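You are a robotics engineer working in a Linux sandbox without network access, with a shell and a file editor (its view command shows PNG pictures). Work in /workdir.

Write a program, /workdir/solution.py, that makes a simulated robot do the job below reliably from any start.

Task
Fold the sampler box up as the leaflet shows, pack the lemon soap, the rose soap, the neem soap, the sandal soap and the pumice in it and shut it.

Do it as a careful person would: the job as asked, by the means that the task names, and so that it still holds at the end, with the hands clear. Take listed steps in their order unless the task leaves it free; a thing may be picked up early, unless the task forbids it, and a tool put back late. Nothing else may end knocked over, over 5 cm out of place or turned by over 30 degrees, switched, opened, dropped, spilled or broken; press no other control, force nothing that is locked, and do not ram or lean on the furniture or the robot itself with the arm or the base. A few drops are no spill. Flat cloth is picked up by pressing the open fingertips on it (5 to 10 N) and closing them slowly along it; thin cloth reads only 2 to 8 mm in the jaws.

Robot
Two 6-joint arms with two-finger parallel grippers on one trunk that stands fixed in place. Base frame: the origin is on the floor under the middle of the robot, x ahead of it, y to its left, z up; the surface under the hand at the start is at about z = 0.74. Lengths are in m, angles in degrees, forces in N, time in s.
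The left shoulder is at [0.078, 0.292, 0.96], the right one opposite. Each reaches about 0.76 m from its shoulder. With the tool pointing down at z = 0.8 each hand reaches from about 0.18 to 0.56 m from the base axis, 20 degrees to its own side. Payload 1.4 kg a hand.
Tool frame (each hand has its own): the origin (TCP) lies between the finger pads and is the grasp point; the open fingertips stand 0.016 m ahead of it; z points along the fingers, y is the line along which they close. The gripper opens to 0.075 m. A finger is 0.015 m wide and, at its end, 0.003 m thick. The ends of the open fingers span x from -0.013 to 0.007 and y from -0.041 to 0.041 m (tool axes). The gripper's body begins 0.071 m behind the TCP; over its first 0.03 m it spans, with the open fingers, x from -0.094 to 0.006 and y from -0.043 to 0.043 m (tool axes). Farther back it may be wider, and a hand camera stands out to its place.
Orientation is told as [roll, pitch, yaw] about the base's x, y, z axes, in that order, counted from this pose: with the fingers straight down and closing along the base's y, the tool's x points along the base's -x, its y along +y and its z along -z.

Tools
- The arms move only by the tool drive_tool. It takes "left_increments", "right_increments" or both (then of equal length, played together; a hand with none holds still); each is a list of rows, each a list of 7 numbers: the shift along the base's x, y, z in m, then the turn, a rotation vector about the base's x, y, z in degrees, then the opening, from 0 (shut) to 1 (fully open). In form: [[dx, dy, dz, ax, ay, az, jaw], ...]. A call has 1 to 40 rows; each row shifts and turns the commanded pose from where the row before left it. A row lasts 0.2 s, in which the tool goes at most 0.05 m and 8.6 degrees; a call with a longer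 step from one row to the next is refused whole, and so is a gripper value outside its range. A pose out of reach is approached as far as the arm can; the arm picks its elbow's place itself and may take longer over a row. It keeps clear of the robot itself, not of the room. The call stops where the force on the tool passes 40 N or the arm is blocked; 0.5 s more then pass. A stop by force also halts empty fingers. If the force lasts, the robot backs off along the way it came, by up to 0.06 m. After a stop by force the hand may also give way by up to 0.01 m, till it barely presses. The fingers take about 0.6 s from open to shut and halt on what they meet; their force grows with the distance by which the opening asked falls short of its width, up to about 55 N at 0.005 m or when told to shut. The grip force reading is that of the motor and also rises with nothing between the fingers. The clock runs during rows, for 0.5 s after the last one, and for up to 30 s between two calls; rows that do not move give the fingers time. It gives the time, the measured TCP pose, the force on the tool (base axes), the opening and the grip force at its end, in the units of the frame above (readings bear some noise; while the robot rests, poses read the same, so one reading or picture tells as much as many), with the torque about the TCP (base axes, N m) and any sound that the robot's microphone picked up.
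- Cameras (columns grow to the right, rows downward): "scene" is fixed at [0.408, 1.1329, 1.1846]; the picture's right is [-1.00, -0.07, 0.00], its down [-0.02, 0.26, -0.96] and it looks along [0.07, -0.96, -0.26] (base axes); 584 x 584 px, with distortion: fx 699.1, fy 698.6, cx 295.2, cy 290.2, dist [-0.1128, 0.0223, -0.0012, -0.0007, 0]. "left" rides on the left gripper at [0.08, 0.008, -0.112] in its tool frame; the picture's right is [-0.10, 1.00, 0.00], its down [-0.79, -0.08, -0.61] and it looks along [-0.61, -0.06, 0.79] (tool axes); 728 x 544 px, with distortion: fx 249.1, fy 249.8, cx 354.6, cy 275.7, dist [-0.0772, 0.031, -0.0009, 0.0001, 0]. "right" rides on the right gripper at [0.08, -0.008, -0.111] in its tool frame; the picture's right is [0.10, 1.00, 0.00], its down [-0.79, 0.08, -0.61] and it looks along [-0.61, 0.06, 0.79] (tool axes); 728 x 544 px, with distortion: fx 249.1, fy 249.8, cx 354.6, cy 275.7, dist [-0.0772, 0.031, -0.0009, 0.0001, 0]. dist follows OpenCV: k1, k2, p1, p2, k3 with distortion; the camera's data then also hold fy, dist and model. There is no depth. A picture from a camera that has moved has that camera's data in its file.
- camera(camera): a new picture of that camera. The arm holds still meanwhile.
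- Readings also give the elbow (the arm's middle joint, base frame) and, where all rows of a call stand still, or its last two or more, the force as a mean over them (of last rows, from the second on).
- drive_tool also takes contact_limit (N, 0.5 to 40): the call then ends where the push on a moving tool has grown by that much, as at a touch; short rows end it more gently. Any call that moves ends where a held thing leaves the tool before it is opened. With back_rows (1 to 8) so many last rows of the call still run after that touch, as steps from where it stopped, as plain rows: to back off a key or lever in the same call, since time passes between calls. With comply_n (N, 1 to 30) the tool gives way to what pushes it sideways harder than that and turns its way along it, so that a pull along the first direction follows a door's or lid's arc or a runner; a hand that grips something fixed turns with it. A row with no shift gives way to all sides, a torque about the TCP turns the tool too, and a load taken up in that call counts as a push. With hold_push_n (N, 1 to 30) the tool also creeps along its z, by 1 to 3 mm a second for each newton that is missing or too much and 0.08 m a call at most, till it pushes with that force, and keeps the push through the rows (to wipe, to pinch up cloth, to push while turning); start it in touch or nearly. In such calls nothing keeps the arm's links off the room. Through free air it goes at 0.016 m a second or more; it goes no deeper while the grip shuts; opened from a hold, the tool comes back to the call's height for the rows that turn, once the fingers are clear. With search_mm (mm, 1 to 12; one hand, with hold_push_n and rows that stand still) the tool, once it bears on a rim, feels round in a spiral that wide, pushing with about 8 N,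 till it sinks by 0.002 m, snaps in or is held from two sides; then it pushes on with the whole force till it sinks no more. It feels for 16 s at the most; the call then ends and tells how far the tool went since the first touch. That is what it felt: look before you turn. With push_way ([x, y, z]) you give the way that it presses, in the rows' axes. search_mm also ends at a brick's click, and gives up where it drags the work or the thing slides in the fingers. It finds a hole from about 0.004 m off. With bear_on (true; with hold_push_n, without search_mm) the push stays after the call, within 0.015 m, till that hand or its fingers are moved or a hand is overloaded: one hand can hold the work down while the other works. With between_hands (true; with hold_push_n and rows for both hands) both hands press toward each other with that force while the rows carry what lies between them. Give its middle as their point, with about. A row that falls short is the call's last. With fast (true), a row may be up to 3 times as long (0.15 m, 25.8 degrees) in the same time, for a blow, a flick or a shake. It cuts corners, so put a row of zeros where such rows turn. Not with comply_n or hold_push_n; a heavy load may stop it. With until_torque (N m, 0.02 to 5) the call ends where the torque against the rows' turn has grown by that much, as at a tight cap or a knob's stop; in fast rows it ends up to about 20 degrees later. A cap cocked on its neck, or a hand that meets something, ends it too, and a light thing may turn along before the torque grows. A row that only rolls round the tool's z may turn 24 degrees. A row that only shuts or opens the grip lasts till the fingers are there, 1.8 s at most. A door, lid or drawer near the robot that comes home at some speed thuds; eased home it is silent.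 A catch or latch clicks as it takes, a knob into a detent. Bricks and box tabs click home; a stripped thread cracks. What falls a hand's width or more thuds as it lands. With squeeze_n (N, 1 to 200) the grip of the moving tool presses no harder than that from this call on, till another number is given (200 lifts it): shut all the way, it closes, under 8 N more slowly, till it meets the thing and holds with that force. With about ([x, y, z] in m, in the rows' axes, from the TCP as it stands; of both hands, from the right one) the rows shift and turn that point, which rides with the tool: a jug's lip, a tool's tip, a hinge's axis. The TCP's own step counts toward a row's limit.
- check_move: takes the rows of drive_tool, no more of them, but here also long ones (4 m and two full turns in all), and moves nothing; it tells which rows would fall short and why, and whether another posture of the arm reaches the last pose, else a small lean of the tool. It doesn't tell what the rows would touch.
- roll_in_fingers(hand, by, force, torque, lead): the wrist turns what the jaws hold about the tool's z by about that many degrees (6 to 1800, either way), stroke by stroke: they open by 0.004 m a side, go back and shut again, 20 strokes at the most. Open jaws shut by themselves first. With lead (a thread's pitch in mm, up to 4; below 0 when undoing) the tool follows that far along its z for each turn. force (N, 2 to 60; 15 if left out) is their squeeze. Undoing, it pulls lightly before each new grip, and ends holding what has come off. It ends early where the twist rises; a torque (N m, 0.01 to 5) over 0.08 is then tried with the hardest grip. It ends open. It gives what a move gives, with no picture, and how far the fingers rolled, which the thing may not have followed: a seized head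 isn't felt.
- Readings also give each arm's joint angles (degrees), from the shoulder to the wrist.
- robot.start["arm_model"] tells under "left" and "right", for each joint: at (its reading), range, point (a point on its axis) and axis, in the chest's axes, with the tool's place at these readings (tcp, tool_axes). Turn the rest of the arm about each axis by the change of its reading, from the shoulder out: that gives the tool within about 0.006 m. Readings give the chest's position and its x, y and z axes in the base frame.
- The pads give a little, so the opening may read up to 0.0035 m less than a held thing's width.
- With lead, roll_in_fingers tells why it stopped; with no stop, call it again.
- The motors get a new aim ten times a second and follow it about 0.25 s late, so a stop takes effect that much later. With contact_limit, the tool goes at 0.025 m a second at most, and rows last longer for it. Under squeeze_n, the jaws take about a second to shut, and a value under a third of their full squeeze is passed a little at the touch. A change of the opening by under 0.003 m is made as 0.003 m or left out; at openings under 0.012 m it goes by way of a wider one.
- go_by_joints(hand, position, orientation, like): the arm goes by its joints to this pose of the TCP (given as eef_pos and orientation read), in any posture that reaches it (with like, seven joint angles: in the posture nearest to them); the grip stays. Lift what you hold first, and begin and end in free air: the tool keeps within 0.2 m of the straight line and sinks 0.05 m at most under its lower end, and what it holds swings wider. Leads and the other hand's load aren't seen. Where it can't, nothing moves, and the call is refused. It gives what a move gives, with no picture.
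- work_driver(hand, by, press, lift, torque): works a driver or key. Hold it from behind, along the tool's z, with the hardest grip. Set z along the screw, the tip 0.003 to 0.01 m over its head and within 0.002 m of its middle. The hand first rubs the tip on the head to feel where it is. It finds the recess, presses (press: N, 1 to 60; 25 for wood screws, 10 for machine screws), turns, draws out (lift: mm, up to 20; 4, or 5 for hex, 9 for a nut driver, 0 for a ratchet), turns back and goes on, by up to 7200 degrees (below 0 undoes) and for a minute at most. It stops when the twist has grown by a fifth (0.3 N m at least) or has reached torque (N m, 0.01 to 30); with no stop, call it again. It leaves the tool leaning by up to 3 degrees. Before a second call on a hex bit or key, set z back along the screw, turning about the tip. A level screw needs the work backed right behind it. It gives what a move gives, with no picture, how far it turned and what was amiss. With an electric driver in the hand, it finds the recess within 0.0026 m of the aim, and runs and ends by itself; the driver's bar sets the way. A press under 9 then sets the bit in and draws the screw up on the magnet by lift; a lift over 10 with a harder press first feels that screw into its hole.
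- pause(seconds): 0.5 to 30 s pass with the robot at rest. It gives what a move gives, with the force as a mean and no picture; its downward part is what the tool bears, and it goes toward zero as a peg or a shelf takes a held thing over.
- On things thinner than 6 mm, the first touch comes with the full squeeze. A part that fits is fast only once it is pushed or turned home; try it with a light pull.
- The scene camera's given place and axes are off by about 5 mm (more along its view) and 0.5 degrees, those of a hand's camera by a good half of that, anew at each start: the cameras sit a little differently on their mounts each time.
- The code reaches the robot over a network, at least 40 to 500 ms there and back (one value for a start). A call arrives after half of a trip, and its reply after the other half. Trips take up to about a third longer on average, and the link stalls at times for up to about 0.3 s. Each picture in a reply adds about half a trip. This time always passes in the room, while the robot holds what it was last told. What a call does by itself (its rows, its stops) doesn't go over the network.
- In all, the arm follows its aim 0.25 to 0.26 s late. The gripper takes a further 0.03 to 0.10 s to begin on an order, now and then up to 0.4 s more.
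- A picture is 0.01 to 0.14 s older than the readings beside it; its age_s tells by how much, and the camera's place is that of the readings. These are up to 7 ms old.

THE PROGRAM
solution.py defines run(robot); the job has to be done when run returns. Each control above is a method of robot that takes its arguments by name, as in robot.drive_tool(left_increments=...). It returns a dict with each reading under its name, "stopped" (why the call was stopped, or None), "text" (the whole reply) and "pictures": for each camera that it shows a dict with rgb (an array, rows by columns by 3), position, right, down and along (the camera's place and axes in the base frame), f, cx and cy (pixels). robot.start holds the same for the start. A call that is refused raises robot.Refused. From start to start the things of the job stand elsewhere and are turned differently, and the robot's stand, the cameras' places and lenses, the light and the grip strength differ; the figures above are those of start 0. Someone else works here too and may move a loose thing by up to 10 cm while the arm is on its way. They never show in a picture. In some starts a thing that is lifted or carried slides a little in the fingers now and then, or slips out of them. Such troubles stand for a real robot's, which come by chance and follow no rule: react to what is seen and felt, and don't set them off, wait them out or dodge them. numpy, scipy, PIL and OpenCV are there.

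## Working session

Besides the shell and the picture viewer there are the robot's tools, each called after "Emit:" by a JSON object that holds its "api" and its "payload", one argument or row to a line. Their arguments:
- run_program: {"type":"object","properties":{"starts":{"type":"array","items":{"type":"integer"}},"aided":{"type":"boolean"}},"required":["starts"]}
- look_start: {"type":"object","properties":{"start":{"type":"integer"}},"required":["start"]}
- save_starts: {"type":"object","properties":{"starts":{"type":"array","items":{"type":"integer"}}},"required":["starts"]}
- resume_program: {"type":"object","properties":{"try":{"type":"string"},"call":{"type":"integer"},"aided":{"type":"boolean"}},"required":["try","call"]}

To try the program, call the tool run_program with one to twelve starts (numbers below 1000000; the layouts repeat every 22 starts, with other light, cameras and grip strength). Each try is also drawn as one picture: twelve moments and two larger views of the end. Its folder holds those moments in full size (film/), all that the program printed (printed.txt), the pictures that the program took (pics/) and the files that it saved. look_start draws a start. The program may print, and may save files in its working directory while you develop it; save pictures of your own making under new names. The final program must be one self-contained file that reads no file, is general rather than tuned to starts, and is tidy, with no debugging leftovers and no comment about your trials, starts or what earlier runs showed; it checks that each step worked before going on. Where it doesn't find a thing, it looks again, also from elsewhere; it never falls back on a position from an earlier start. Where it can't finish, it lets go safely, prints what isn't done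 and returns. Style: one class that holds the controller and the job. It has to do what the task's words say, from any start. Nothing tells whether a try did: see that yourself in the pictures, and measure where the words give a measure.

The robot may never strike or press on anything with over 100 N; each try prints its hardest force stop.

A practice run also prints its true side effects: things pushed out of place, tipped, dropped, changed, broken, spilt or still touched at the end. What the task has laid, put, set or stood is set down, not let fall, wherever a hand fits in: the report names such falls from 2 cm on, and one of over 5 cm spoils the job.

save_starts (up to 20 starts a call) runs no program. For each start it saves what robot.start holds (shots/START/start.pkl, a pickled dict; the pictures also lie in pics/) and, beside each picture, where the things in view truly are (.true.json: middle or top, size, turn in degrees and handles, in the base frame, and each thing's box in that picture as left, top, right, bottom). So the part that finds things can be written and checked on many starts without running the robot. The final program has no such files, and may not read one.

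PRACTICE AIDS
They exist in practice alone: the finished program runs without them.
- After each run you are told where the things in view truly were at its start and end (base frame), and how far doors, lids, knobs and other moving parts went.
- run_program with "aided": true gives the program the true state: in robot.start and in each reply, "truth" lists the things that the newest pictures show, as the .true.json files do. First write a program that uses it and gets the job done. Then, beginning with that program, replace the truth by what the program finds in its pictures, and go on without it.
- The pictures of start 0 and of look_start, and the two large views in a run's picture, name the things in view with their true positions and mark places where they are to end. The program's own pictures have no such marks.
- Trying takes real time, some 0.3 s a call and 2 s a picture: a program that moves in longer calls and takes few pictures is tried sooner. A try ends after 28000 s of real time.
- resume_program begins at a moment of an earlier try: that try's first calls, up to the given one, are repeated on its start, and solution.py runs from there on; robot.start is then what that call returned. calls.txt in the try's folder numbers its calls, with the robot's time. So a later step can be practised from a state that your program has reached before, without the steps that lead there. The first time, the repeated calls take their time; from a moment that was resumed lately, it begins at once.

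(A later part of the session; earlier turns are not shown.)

```bash
cd /workdir; ls runs | tail -20
```

```text
101_start21
101_start23
101_start25
101_start27
102_start25
103_start25
104_start25
105_start25
106_start18
106_start19
106_start20
106_start24
106_start33
106_start43
106_start44
106_start47
107_start26
107_start30
107_start35
107_start36
```

```bash
cd /workdir && cp solution.py /workdir/dev/final_v1.py && md5sum solution.py
```

```text
c2f665ad1009173d17d5c720ddab4555  solution.py
```

Emit:
{"api": "run_program", "payload": {
  "starts": [110,112,118,131],
  "aided": false
}}

```text
start 110: the program ran to its end; ended at 914 s after 426 calls; force stops 0; side effects: none; picture: runs/108_start110/film.png
truly, at the start (base frame, m): sampler box middle [0.43, -0.001, 0.741], turned -89.0 degrees; lemon soap middle [0.334, 0.197, 0.749], turned 147.0 degrees; sampler box inside top [0.432, -0.001, 0.743], turned -89.0 degrees; rose soap middle [0.461, -0.211, 0.749], turned -100.0 degrees; neem soap middle [0.627, 0.235, 0.749], turned 140.0 degrees; sandal soap middle [0.368, -0.192, 0.749], turned -151.0 degrees; pumice middle [0.493, 0.192, 0.749], turned -55.0 degrees; sampler box right front ear middle [0.341, -0.108, 0.741], turned to -0.0 degrees (shut 90.0, open 0.0); sampler box right side middle [0.431, -0.107, 0.741], turned to -0.0 degrees (shut 90.0, open 0.0); sampler box wall top middle [0.313, -0.002, 0.741], turned to -0.0 degrees (shut 90.0, open 0.0); sampler box front wall middle [0.341, -0.002, 0.741], turned to -0.0 degrees (shut 90.0, open 0.0); sampler box inner wall middle [0.285, -0.002, 0.741], turned to -0.0 degrees (shut 90.0, open 0.0); sampler box right back ear middle [0.52, -0.106, 0.741], turned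 to 0.0 degrees (shut 90.0, open 0.0); sampler box left front ear middle [0.339, 0.104, 0.741], turned to -0.0 degrees (shut 90.0, open 0.0); sampler box back wall middle [0.519, 0.0, 0.741], turned to -0.0 degrees (shut 90.0, open 0.0); sampler box left side middle [0.429, 0.105, 0.741], turned to -0.0 degrees (shut 90.0, open 0.0)
truly, at the end (base frame, m): sampler box middle [0.357, -0.01, 0.741], turned -89.0 degrees; red tray middle [0.402, -0.43, 0.754], turned -90.0 degrees; sampler box right side middle [0.359, -0.091, 0.766], turned to 90.7 degrees (shut 90.0, open 0.0); sampler box left side middle [0.355, 0.071, 0.766], turned to 89.9 degrees (shut 90.0, open 0.0); sampler box right lid wing middle [0.363, -0.084, 0.774], turned to 100.3 degrees (shut 90.0, open 0.0); sampler box left lid wing middle [0.36, 0.064, 0.774], turned to 100.0 degrees (shut 90.0, open 0.0); sampler box left back ear middle [0.418, 0.045, 0.766], turned to 89.4 degrees (shut 90.0, open 0.0); sampler box wall top middle [0.296, -0.011, 0.791], turned to 82.0 degrees (shut 90.0, open 0.0); sampler box lid flap middle [0.304, -0.011, 0.774], turned to 88.4 degrees (shut 90.0, open 0.0); sampler box front wall middle [0.292, -0.011, 0.766], turned to 89.5 degrees (shut 90.0, open 0.0); sampler box inner wall middle [0.299, -0.011, 0.767], turned to 97.1 degrees (shut 90.0, open 0.0); sampler box lid middle [0.364, -0.01, 0.792], turned to 91.1 degrees (shut 90.0, open 0.0); bristle head middle [0.565, -0.375, 0.758], turned -90.0 degrees; sampler box back wall middle [0.423, -0.009, 0.766], turned to 87.3 degrees (shut 90.0, open 0.0); drip dish middle [0.575, -0.48, 0.756], turned -90.0 degrees; drain grid middle [0.635, -0.295, 0.748], turned -90.0 degrees
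truly, parts that move: sampler box right front ear turns from 90 (shut) to 0 (open) degrees: -0 at the start, -54.9 to 150.4 on the way, 89.6 at the end; sampler box right side turns from 90 (shut) to 0 (open) degrees: -0 at the start, -0 to 153.6 on the way, 90.7 at the end; sampler box wall top turns from 90 (shut) to 0 (open) degrees: -0 at the start, -0 to 97.7 on the way, 82 at the end; sampler box front wall turns from 90 (shut) to 0 (open) degrees: -0 at the start, -0.1 to 90.1 on the way, 89.5 at the end; sampler box inner wall turns from 90 (shut) to 0 (open) degrees: -0 at the start, -0 to 111.3 on the way, 97.1 at the end; sampler box right back ear turns from 90 (shut) to 0 (open) degrees: 0 at the start, -54.8 to 156.5 on the way, 89.5 at the end; sampler box left front ear turns from 90 (shut) to 0 (open) degrees: -0 at the start, -48.3 to 154.2 on the way, 89.6 at the end; sampler box back wall turns from 90 (shut) to 0 (open) degrees: -0 at the start, -0.8 to 90.5 on the way, 87.3 at the end

start 112: the program ran to its end; ended at 1204 s after 641 calls; force stops 0; side effects: none; picture: runs/108_start112/film.png
truly, at the start (base frame, m): sampler box middle [0.464, -0.068, 0.741], turned 84.0 degrees; lemon soap middle [0.292, 0.175, 0.749], turned -82.0 degrees; sampler box inside top [0.462, -0.067, 0.743], turned 84.0 degrees; rose soap middle [0.388, -0.307, 0.749], turned 58.0 degrees; neem soap middle [0.218, 0.152, 0.749], turned 132.0 degrees; sandal soap middle [0.287, -0.242, 0.749], turned -108.0 degrees; pumice middle [0.385, 0.175, 0.749], turned 57.0 degrees; sampler box left lid wing middle [0.278, -0.143, 0.741], turned to 0.0 degrees (shut 90.0, open 0.0); sampler box left back ear middle [0.364, -0.163, 0.741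], turned to 0.0 degrees (shut 90.0, open 0.0); sampler box right lid wing middle [0.299, 0.047, 0.741], turned to 0.0 degrees (shut 90.0, open 0.0); sampler box lid middle [0.292, -0.048, 0.741], turned to -0.0 degrees (shut 90.0, open 0.0); sampler box right back ear middle [0.388, 0.048, 0.741], turned to 0.0 degrees (shut 90.0, open 0.0); sampler box back wall middle [0.375, -0.058, 0.741], turned to -0.0 degrees (shut 90.0, open 0.0); sampler box lid flap middle [0.213, -0.04, 0.741], turned to 0.0 degrees (shut 90.0, open 0.0); sampler box left side middle [0.452, -0.173, 0.741], turned to -0.0 degrees (shut 90.0, open 0.0); sampler box right side middle [0.476, 0.038, 0.741], turned to -0.0 degrees (shut 90.0, open 0.0)
truly, at the end (base frame, m): sampler box middle [0.355, -0.077, 0.741], turned -91.0 degrees; lemon soap middle [0.382, -0.037, 0.752], turned -2.0 degrees; sampler box inside top [0.357, -0.077, 0.743], turned -91.0 degrees; rose soap middle [0.381, -0.121, 0.752], turned -2.0 degrees; neem soap middle [0.379, -0.079, 0.752], turned 178.0 degrees; sandal soap middle [0.276, -0.315, 0.749], turned -90.0 degrees; pumice middle [0.334, -0.046, 0.752], turned -92.0 degrees; red tray middle [0.302, -0.53, 0.754], turned -90.0 degrees; bristle head middle [0.465, -0.475, 0.758], turned -90.0 degrees; sampler box right side middle [0.353, -0.158, 0.766], turned to 89.9 degrees (shut 90.0, open 0.0); sampler box left side middle [0.357, 0.005, 0.766], turned to 88.8 degrees (shut 90.0, open 0.0); drain grid middle [0.535, -0.395, 0.748], turned -90.0 degrees; sampler box right lid wing middle [0.474, -0.153, 0.837], turned to 100.5 degrees (shut 90.0, open 0.0); sampler box right back ear middle [0.416, -0.132, 0.766], turned to 88.6 degrees (shut 90.0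, open 0.0); sampler box left lid wing middle [0.478, -0.006, 0.836], turned to 100.6 degrees (shut 90.0, open 0.0); sampler box left back ear middle [0.418, -0.024, 0.767], turned to 88.8 degrees (shut 90.0, open 0.0)
truly, parts that move: sampler box left lid wing turns from 90 (shut) to 0 (open) degrees: 0 at the start, -0.2 to 172 on the way, 100.6 at the end; sampler box left back ear turns from 90 (shut) to 0 (open) degrees: 0 at the start, -58.9 to 153.9 on the way, 88.8 at the end; sampler box right lid wing turns from 90 (shut) to 0 (open) degrees: 0 at the start, -0.4 to 172 on the way, 100.5 at the end; sampler box lid turns from 90 (shut) to 0 (open) degrees: -0 at the start, -0 to 31.4 on the way, 14.1 at the end; sampler box right back ear turns from 90 (shut) to 0 (open) degrees: 0 at the start, -59.1 to 153.1 on the way, 88.6 at the end; sampler box back wall turns from 90 (shut) to 0 (open) degrees: -0 at the start, -0.8 to 90.5 on the way, 42.4 at the end; sampler box lid flap turns from 90 (shut) to 0 (open) degrees: 0 at the start, -0.9 to 102.3 on the way, 57.7 at the end; sampler box left side turns from 90 (shut) to 0 (open) degrees: -0 at the start, -0 to 156 on the way, 88.8 at the end
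Not done: pack the soaps and the pumice; shut the lid; press the lid home

start 118: the program ran to its end; ended at 891 s after 424 calls; force stops 0; side effects: none; picture: runs/108_start118/film.png
truly, at the start (base frame, m): sampler box middle [0.45, 0.046, 0.741], turned -65.0 degrees; lemon soap middle [0.341, 0.297, 0.749], turned -92.0 degrees; sampler box inside top [0.451, 0.047, 0.743], turned -65.0 degrees; rose soap middle [0.458, -0.2, 0.749], turned -68.0 degrees; neem soap middle [0.516, 0.28, 0.749], turned -5.0 degrees; sandal soap middle [0.362, -0.239, 0.749], turned -76.0 degrees; pumice middle [0.412, 0.247, 0.749], turned 156.0 degrees; sampler box inner wall middle [0.319, -0.015, 0.741], turned to -0.0 degrees (shut 90.0, open 0.0); sampler box wall top middle [0.344, -0.003, 0.741], turned to -0.0 degrees (shut 90.0, open 0.0); sampler box front wall middle [0.369, 0.008, 0.741], turned to -0.0 degrees (shut 90.0, open 0.0); sampler box right front ear middle [0.413, -0.088, 0.741], turned to -0.0 degrees (shut 90.0, open 0.0); sampler box left front ear middle [0.323, 0.104, 0.741], turned to -0.0 degrees (shut 90.0, open 0.0); sampler box left side middle [0.405, 0.142, 0.741], turned to -0.0 degrees (shut 90.0, open 0.0); sampler box left back ear middle [0.485, 0.18, 0.741], turned to 0.0 degrees (shut 90.0, open 0.0); sampler box right side middle [0.495, -0.05, 0.741], turned to -0.0 degrees (shut 90.0, open 0.0); sampler box left lid wing middle [0.569, 0.207, 0.741], turned to 0.0 degrees (shut 90.0, open 0.0)
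truly, at the end (base frame, m): sampler box middle [0.353, 0.039, 0.741], turned -95.0 degrees; rose soap middle [0.377, -0.008, 0.752], turned -6.0 degrees; neem soap middle [0.381, 0.034, 0.752], turned -6.0 degrees; sandal soap middle [0.33, 0.074, 0.752], turned -96.0 degrees; pumice middle [0.328, 0.011, 0.752], turned 84.0 degrees; sampler box left side middle [0.361, 0.119, 0.766], turned to 91.2 degrees (shut 90.0, open 0.0); sampler box left lid wing middle [0.364, 0.112, 0.774], turned to 100.2 degrees (shut 90.0, open 0.0); sampler box right side middle [0.346, -0.042, 0.766], turned to 89.9 degrees (shut 90.0, open 0.0); red tray middle [0.402, -0.43, 0.754], turned -90.0 degrees; sampler box right lid wing middle [0.35, -0.035, 0.774], turned to 99.9 degrees (shut 90.0, open 0.0); sampler box wall top middle [0.292, 0.045, 0.791], turned to 80.1 degrees (shut 90.0, open 0.0); sampler box left back ear middle [0.42, 0.086, 0.765], turned to 89.5 degrees (shut 90.0, open 0.0); sampler box lid flap middle [0.3, 0.044, 0.773], turned to 87.9 degrees (shut 90.0, open 0.0); sampler box front wall middle [0.289, 0.045, 0.766], turned to 89.5 degrees (shut 90.0, open 0.0); sampler box inner wall middle [0.296, 0.044, 0.767], turned to 98.9 degrees (shut 90.0, open 0.0); sampler box lid middle [0.361, 0.038, 0.792], turned to 91.6 degrees (shut 90.0, open 0.0)
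truly, parts that move: sampler box inner wall turns from 90 (shut) to 0 (open) degrees: -0 at the start, -0.7 to 111 on the way, 98.9 at the end; sampler box wall top turns from 90 (shut) to 0 (open) degrees: -0 at the start, -1 to 98.4 on the way, 80.1 at the end; sampler box front wall turns from 90 (shut) to 0 (open) degrees: -0 at the start, -0 to 90.5 on the way, 89.5 at the end; sampler box right front ear turns from 90 (shut) to 0 (open) degrees: -0 at the start, -59.8 to 152.1 on the way, 89.6 at the end; sampler box left front ear turns from 90 (shut) to 0 (open) degrees: -0 at the start, -30.4 to 150.8 on the way, 89.6 at the end; sampler box left side turns from 90 (shut) to 0 (open) degrees: -0 at the start, -0 to 147.3 on the way, 91.2 at the end; sampler box left back ear turns from 90 (shut) to 0 (open) degrees: 0 at the start, -30.4 to 155 on the way, 89.5 at the end; sampler box right side turns from 90 (shut) to 0 (open) degrees: -0 at the start, -0 to 155.1 on the way, 89.9 at the end
Trouble while trying to pack the soaps and the pumice: stopped in row 4 (left hand): the held thing left the tool; the commanded pose is now the measured one

start 131: the program ran to its end; ended at 947 s after 453 calls; force stops 0; side effects: none; picture: runs/108_start131/film.png
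truly, at the start (base frame, m): sampler box middle [0.466, -0.124, 0.741], turned -121.0 degrees; lemon soap middle [0.419, 0.082, 0.749], turned 40.0 degrees; sampler box inside top [0.467, -0.125, 0.743], turned -121.0 degrees; rose soap middle [0.522, -0.41, 0.749], turned 44.0 degrees; neem soap middle [0.542, 0.071, 0.749], turned 70.0 degrees; sandal soap middle [0.424, -0.34, 0.749], turned -32.0 degrees; pumice middle [0.62, 0.054, 0.749], turned 37.0 degrees; sampler box right front ear middle [0.334, -0.168, 0.741], turned to -0.0 degrees (shut 90.0, open 0.0); sampler box right side middle [0.411, -0.215, 0.741], turned to -0.0 degrees (shut 90.0, open 0.0); sampler box inner wall middle [0.342, -0.049, 0.741], turned to -0.0 degrees (shut 90.0, open 0.0); sampler box left front ear middle [0.443, 0.014, 0.741], turned to -0.0 degrees (shut 90.0, open 0.0); sampler box wall top middle [0.366, -0.063, 0.741], turned to -0.0 degrees (shut 90.0, open 0.0); sampler box front wall middle [0.389, -0.078, 0.741], turned to -0.0 degrees (shut 90.0, open 0.0); sampler box right back ear middle [0.487, -0.261, 0.741], turned to 0.0 degrees (shut 90.0, open 0.0); sampler box left side middle [0.521, -0.033, 0.741], turned to -0.0 degrees (shut 90.0, open 0.0); sampler box back wall middle [0.542, -0.17, 0.741], turned to -0.0 degrees (shut 90.0, open 0.0)
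truly, at the end (base frame, m): sampler box left side middle [0.384, 0.042, 0.766], turned to 90.0 degrees (shut 90.0, open 0.0); sampler box left lid wing middle [0.389, 0.034, 0.773], turned to 100.0 degrees (shut 90.0, open 0.0); sampler box right side middle [0.394, -0.121, 0.766], turned to 91.3 degrees (shut 90.0, open 0.0); sampler box right lid wing middle [0.397, -0.113, 0.773], turned to 100.1 degrees (shut 90.0, open 0.0); sampler box left back ear middle [0.447, 0.018, 0.766], turned to 89.4 degrees (shut 90.0, open 0.0); sampler box wall top middle [0.327, -0.044, 0.791], turned to 85.0 degrees (shut 90.0, open 0.0); sampler box lid flap middle [0.336, -0.043, 0.771], turned to 87.2 degrees (shut 90.0, open 0.0); sampler box front wall middle [0.324, -0.044, 0.766], turned to 89.4 degrees (shut 90.0, open 0.0); sampler box inner wall middle [0.331, -0.043, 0.767], turned to 94.1 degrees (shut 90.0, open 0.0); sampler box lid middle [0.396, -0.039, 0.791], turned to 92.4 degrees (shut 90.0, open 0.0); red tray middle [0.452, -0.58, 0.754], turned -90.0 degrees; sampler box back wall middle [0.454, -0.036, 0.766], turned to 87.5 degrees (shut 90.0, open 0.0); bristle head middle [0.615, -0.525, 0.758], turned -90.0 degrees; drain grid middle [0.685, -0.445, 0.748], turned -90.0 degrees
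truly, parts that move: sampler box right front ear turns from 90 (shut) to 0 (open) degrees: -0 at the start, -63.3 to 149.5 on the way, 89.6 at the end; sampler box right side turns from 90 (shut) to 0 (open) degrees: -0 at the start, -0 to 156 on the way, 91.3 at the end; sampler box inner wall turns from 90 (shut) to 0 (open) degrees: -0 at the start, -0 to 111.2 on the way, 94.1 at the end; sampler box left front ear turns from 90 (shut) to 0 (open) degrees: -0 at the start, -51.4 to 153.7 on the way, 89.6 at the end; sampler box wall top turns from 90 (shut) to 0 (open) degrees: -0 at the start, -0 to 97.7 on the way, 85 at the end; sampler box front wall turns from 90 (shut) to 0 (open) degrees: -0 at the start, -0 to 90.4 on the way, 89.4 at the end; sampler box right back ear turns from 90 (shut) to 0 (open) degrees: 0 at the start, -57.7 to 153.3 on the way, 89.5 at the end; sampler box left side turns from 90 (shut) to 0 (open) degrees: -0 at the start, -0 to 152.6 on the way, 90 at the end
Trouble while trying to make room: stopped in row 1 (left hand): the held thing left the tool; the commanded pose is now the measured one
```

```bash
cd /workdir && cat runs/108_start112/printed.txt; ls runs/108_start112; ls runs/108_start112/pics | wc -l; tail -n 260 runs/108_start112/calls.txt | cut -c1-200
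```

```text
Not done: pack the soaps and the pumice; shut the lid; press the lid home
calls.txt
film
film.png
pics
printed.txt
solution.py
258
382 791.3 s drive_tool
383 795.0 s pause
384 798.1 s drive_tool
385 800.9 s drive_tool
386 803.0 s drive_tool
387 803.3 s camera
388 804.7 s drive_tool
389 808.1 s drive_tool
390 809.2 s drive_tool
391 814.0 s pause
392 815.7 s drive_tool
393 818.0 s drive_tool
394 819.4 s drive_tool
395 819.7 s camera
396 821.0 s drive_tool
397 822.3 s drive_tool
398 826.1 s drive_tool
399 829.8 s pause
400 832.7 s drive_tool
401 834.5 s drive_tool
402 836.0 s drive_tool
403 838.6 s drive_tool
404 841.8 s drive_tool
405 842.1 s camera
406 847.2 s drive_tool
407 849.9 s drive_tool
408 850.2 s camera
409 854.2 s drive_tool
410 856.2 s drive_tool
411 856.4 s camera
412 858.0 s drive_tool
413 859.3 s drive_tool
414 861.4 s drive_tool
415 862.5 s drive_tool
416 867.6 s drive_tool
417 867.8 s camera
418 869.1 s drive_tool
419 870.5 s drive_tool
420 871.8 s drive_tool
421 874.3 s drive_tool
422 874.5 s camera
423 879.3 s drive_tool
424 882.9 s drive_tool
425 883.1 s camera
426 884.7 s drive_tool
427 886.1 s drive_tool
428 888.2 s drive_tool
429 889.3 s drive_tool
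430 891.7 s drive_tool
431 891.9 s camera
432 893.2 s drive_tool
433 894.6 s drive_tool
434 895.9 s drive_tool
435 898.3 s drive_tool
436 898.6 s camera
437 904.1 s drive_tool
438 906.0 s drive_tool
439 906.3 s camera
440 907.8 s drive_tool
441 909.2 s drive_tool
442 911.3 s drive_tool
443 912.4 s drive_tool
444 916.2 s drive_tool
445 916.5 s camera
446 917.8 s drive_tool
447 919.1 s drive_tool
448 920.5 s drive_tool
449 922.4 s drive_tool
450 922.6 s camera
451 928.2 s drive_tool
452 928.4 s camera
453 929.9 s drive_tool
454 931.3 s drive_tool
455 933.4 s drive_tool
456 934.5 s drive_tool
457 939.1 s drive_tool
458 939.3 s camera
459 940.7 s drive_tool
460 942.0 s drive_tool
461 943.3 s drive_tool
462 945.4 s drive_tool
463 945.6 s camera
464 950.0 s drive_tool
465 951.8 s drive_tool
466 952.0 s camera
467 953.7 s drive_tool
468 955.0 s drive_tool
469 957.0 s drive_tool
470 958.1 s drive_tool
471 959.2 s drive_tool
472 960.4 s drive_tool
473 961.7 s drive_tool
474 963.6 s drive_tool
475 963.8 s camera
476 965.6 s drive_tool
477 965.8 s camera
478 967.5 s drive_tool
479 968.9 s drive_tool
480 971.0 s drive_tool
481 972.4 s drive_tool
482 973.5 s drive_tool
483 974.6 s drive_tool
484 975.9 s drive_tool
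485 978.4 s drive_tool
486 978.6 s camera
487 980.4 s drive_tool
488 980.6 s camera
489 982.3 s drive_tool
490 983.7 s drive_tool
491 985.8 s drive_tool
492 986.9 s drive_tool
493 988.1 s drive_tool
494 989.2 s drive_tool
495 990.5 s drive_tool
496 993.0 s drive_tool
497 993.2 s camera
498 995.1 s drive_tool
499 995.3 s camera
500 997.0 s drive_tool
501 998.4 s drive_tool
502 1000.5 s drive_tool
503 1001.7 s drive_tool
504 1002.9 s drive_tool
505 1004.0 s drive_tool
506 1005.3 s drive_tool
507 1007.3 s drive_tool
508 1007.5 s camera
509 1009.2 s drive_tool
510 1009.5 s camera
511 1011.2 s drive_tool
512 1012.5 s drive_tool
513 1014.6 s drive_tool
514 1015.8 s drive_tool
515 1016.9 s drive_tool
516 1018.1 s drive_tool
517 1019.4 s drive_tool
518 1021.9 s drive_tool
519 1022.1 s camera
520 1024.0 s drive_tool
521 1024.2 s camera
522 1025.9 s drive_tool
523 1027.2 s drive_tool
524 1029.4 s drive_tool
525 1030.5 s drive_tool
526 1031.7 s drive_tool
527 1032.8 s drive_tool
528 1034.1 s drive_tool
529 1036.5 s drive_tool
530 1036.8 s camera
531 1043.5 s drive_tool
532 1043.7 s camera
533 1045.2 s drive_tool
534 1046.6 s drive_tool
535 1048.7 s drive_tool
536 1049.8 s drive_tool
537 1055.6 s drive_tool
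538 1056.8 s drive_tool
539 1058.1 s drive_tool
540 1060.5 s drive_tool
541 1060.8 s camera
542 1062.6 s drive_tool
543 1062.8 s camera
544 1064.5 s drive_tool
545 1065.9 s drive_tool
546 1068.1 s drive_tool
547 1069.2 s drive_tool
548 1070.4 s drive_tool
549 1071.5 s drive_tool
550 1072.8 s drive_tool
551 1075.3 s drive_tool
552 1075.6 s camera
553 1082.2 s drive_tool
554 1082.4 s camera
555 1083.9 s drive_tool
556 1085.2 s drive_tool
557 1087.4 s drive_tool
558 1088.5 s drive_tool
559 1094.3 s drive_tool
560 1095.5 s drive_tool
561 1096.8 s drive_tool
562 1099.3 s drive_tool
563 1099.5 s camera
564 1101.3 s drive_tool
565 1101.5 s camera
566 1103.2 s drive_tool
567 1104.6 s drive_tool
568 1106.7 s drive_tool
569 1107.9 s drive_tool
570 1109.0 s drive_tool
571 1110.2 s drive_tool
572 1111.5 s drive_tool
573 1113.5 s drive_tool
574 1113.7 s camera
575 1115.5 s drive_tool
576 1115.8 s camera
577 1117.5 s drive_tool
578 1118.8 s drive_tool
579 1121.0 s drive_tool
580 1122.1 s drive_tool
581 1123.2 s drive_tool
582 1124.4 s drive_tool
583 1125.7 s drive_tool
584 1128.2 s drive_tool
585 1128.4 s camera
586 1130.3 s drive_tool
587 1130.5 s camera
588 1132.2 s drive_tool
589 1133.6 s drive_tool
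590 1135.7 s drive_tool
591 1136.8 s drive_tool
592 1138.0 s drive_tool
593 1139.1 s drive_tool
594 1140.4 s drive_tool
595 1142.9 s drive_tool
596 1143.2 s camera
597 1144.9 s drive_tool
598 1145.2 s camera
599 1146.9 s drive_tool
600 1148.2 s drive_tool
601 1150.7 s drive_tool
602 1151.9 s drive_tool
603 1153.0 s drive_tool
604 1154.2 s drive_tool
605 1155.5 s drive_tool
606 1158.0 s drive_tool
607 1158.2 s camera
608 1160.0 s drive_tool
609 1160.2 s camera
610 1161.9 s drive_tool
611 1163.2 s drive_tool
612 1165.3 s drive_tool
613 1166.5 s drive_tool
614 1167.6 s drive_tool
615 1168.7 s drive_tool
616 1170.1 s drive_tool
617 1172.5 s drive_tool
618 1172.7 s camera
619 1174.4 s drive_tool
620 1174.6 s camera
621 1176.3 s drive_tool
622 1177.7 s drive_tool
623 1179.8 s drive_tool
624 1180.9 s drive_tool
625 1182.1 s drive_tool
626 1183.2 s drive_tool
627 1184.5 s drive_tool
628 1187.0 s drive_tool
629 1187.2 s camera
630 1189.0 s drive_tool
631 1189.2 s camera
632 1191.0 s drive_tool
633 1192.4 s drive_tool
634 1194.5 s drive_tool
635 1195.6 s drive_tool
636 1196.8 s drive_tool
637 1197.9 s drive_tool
638 1199.2 s drive_tool
639 1201.7 s drive_tool
640 1201.9 s camera
641 1204.0 s drive_tool
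```

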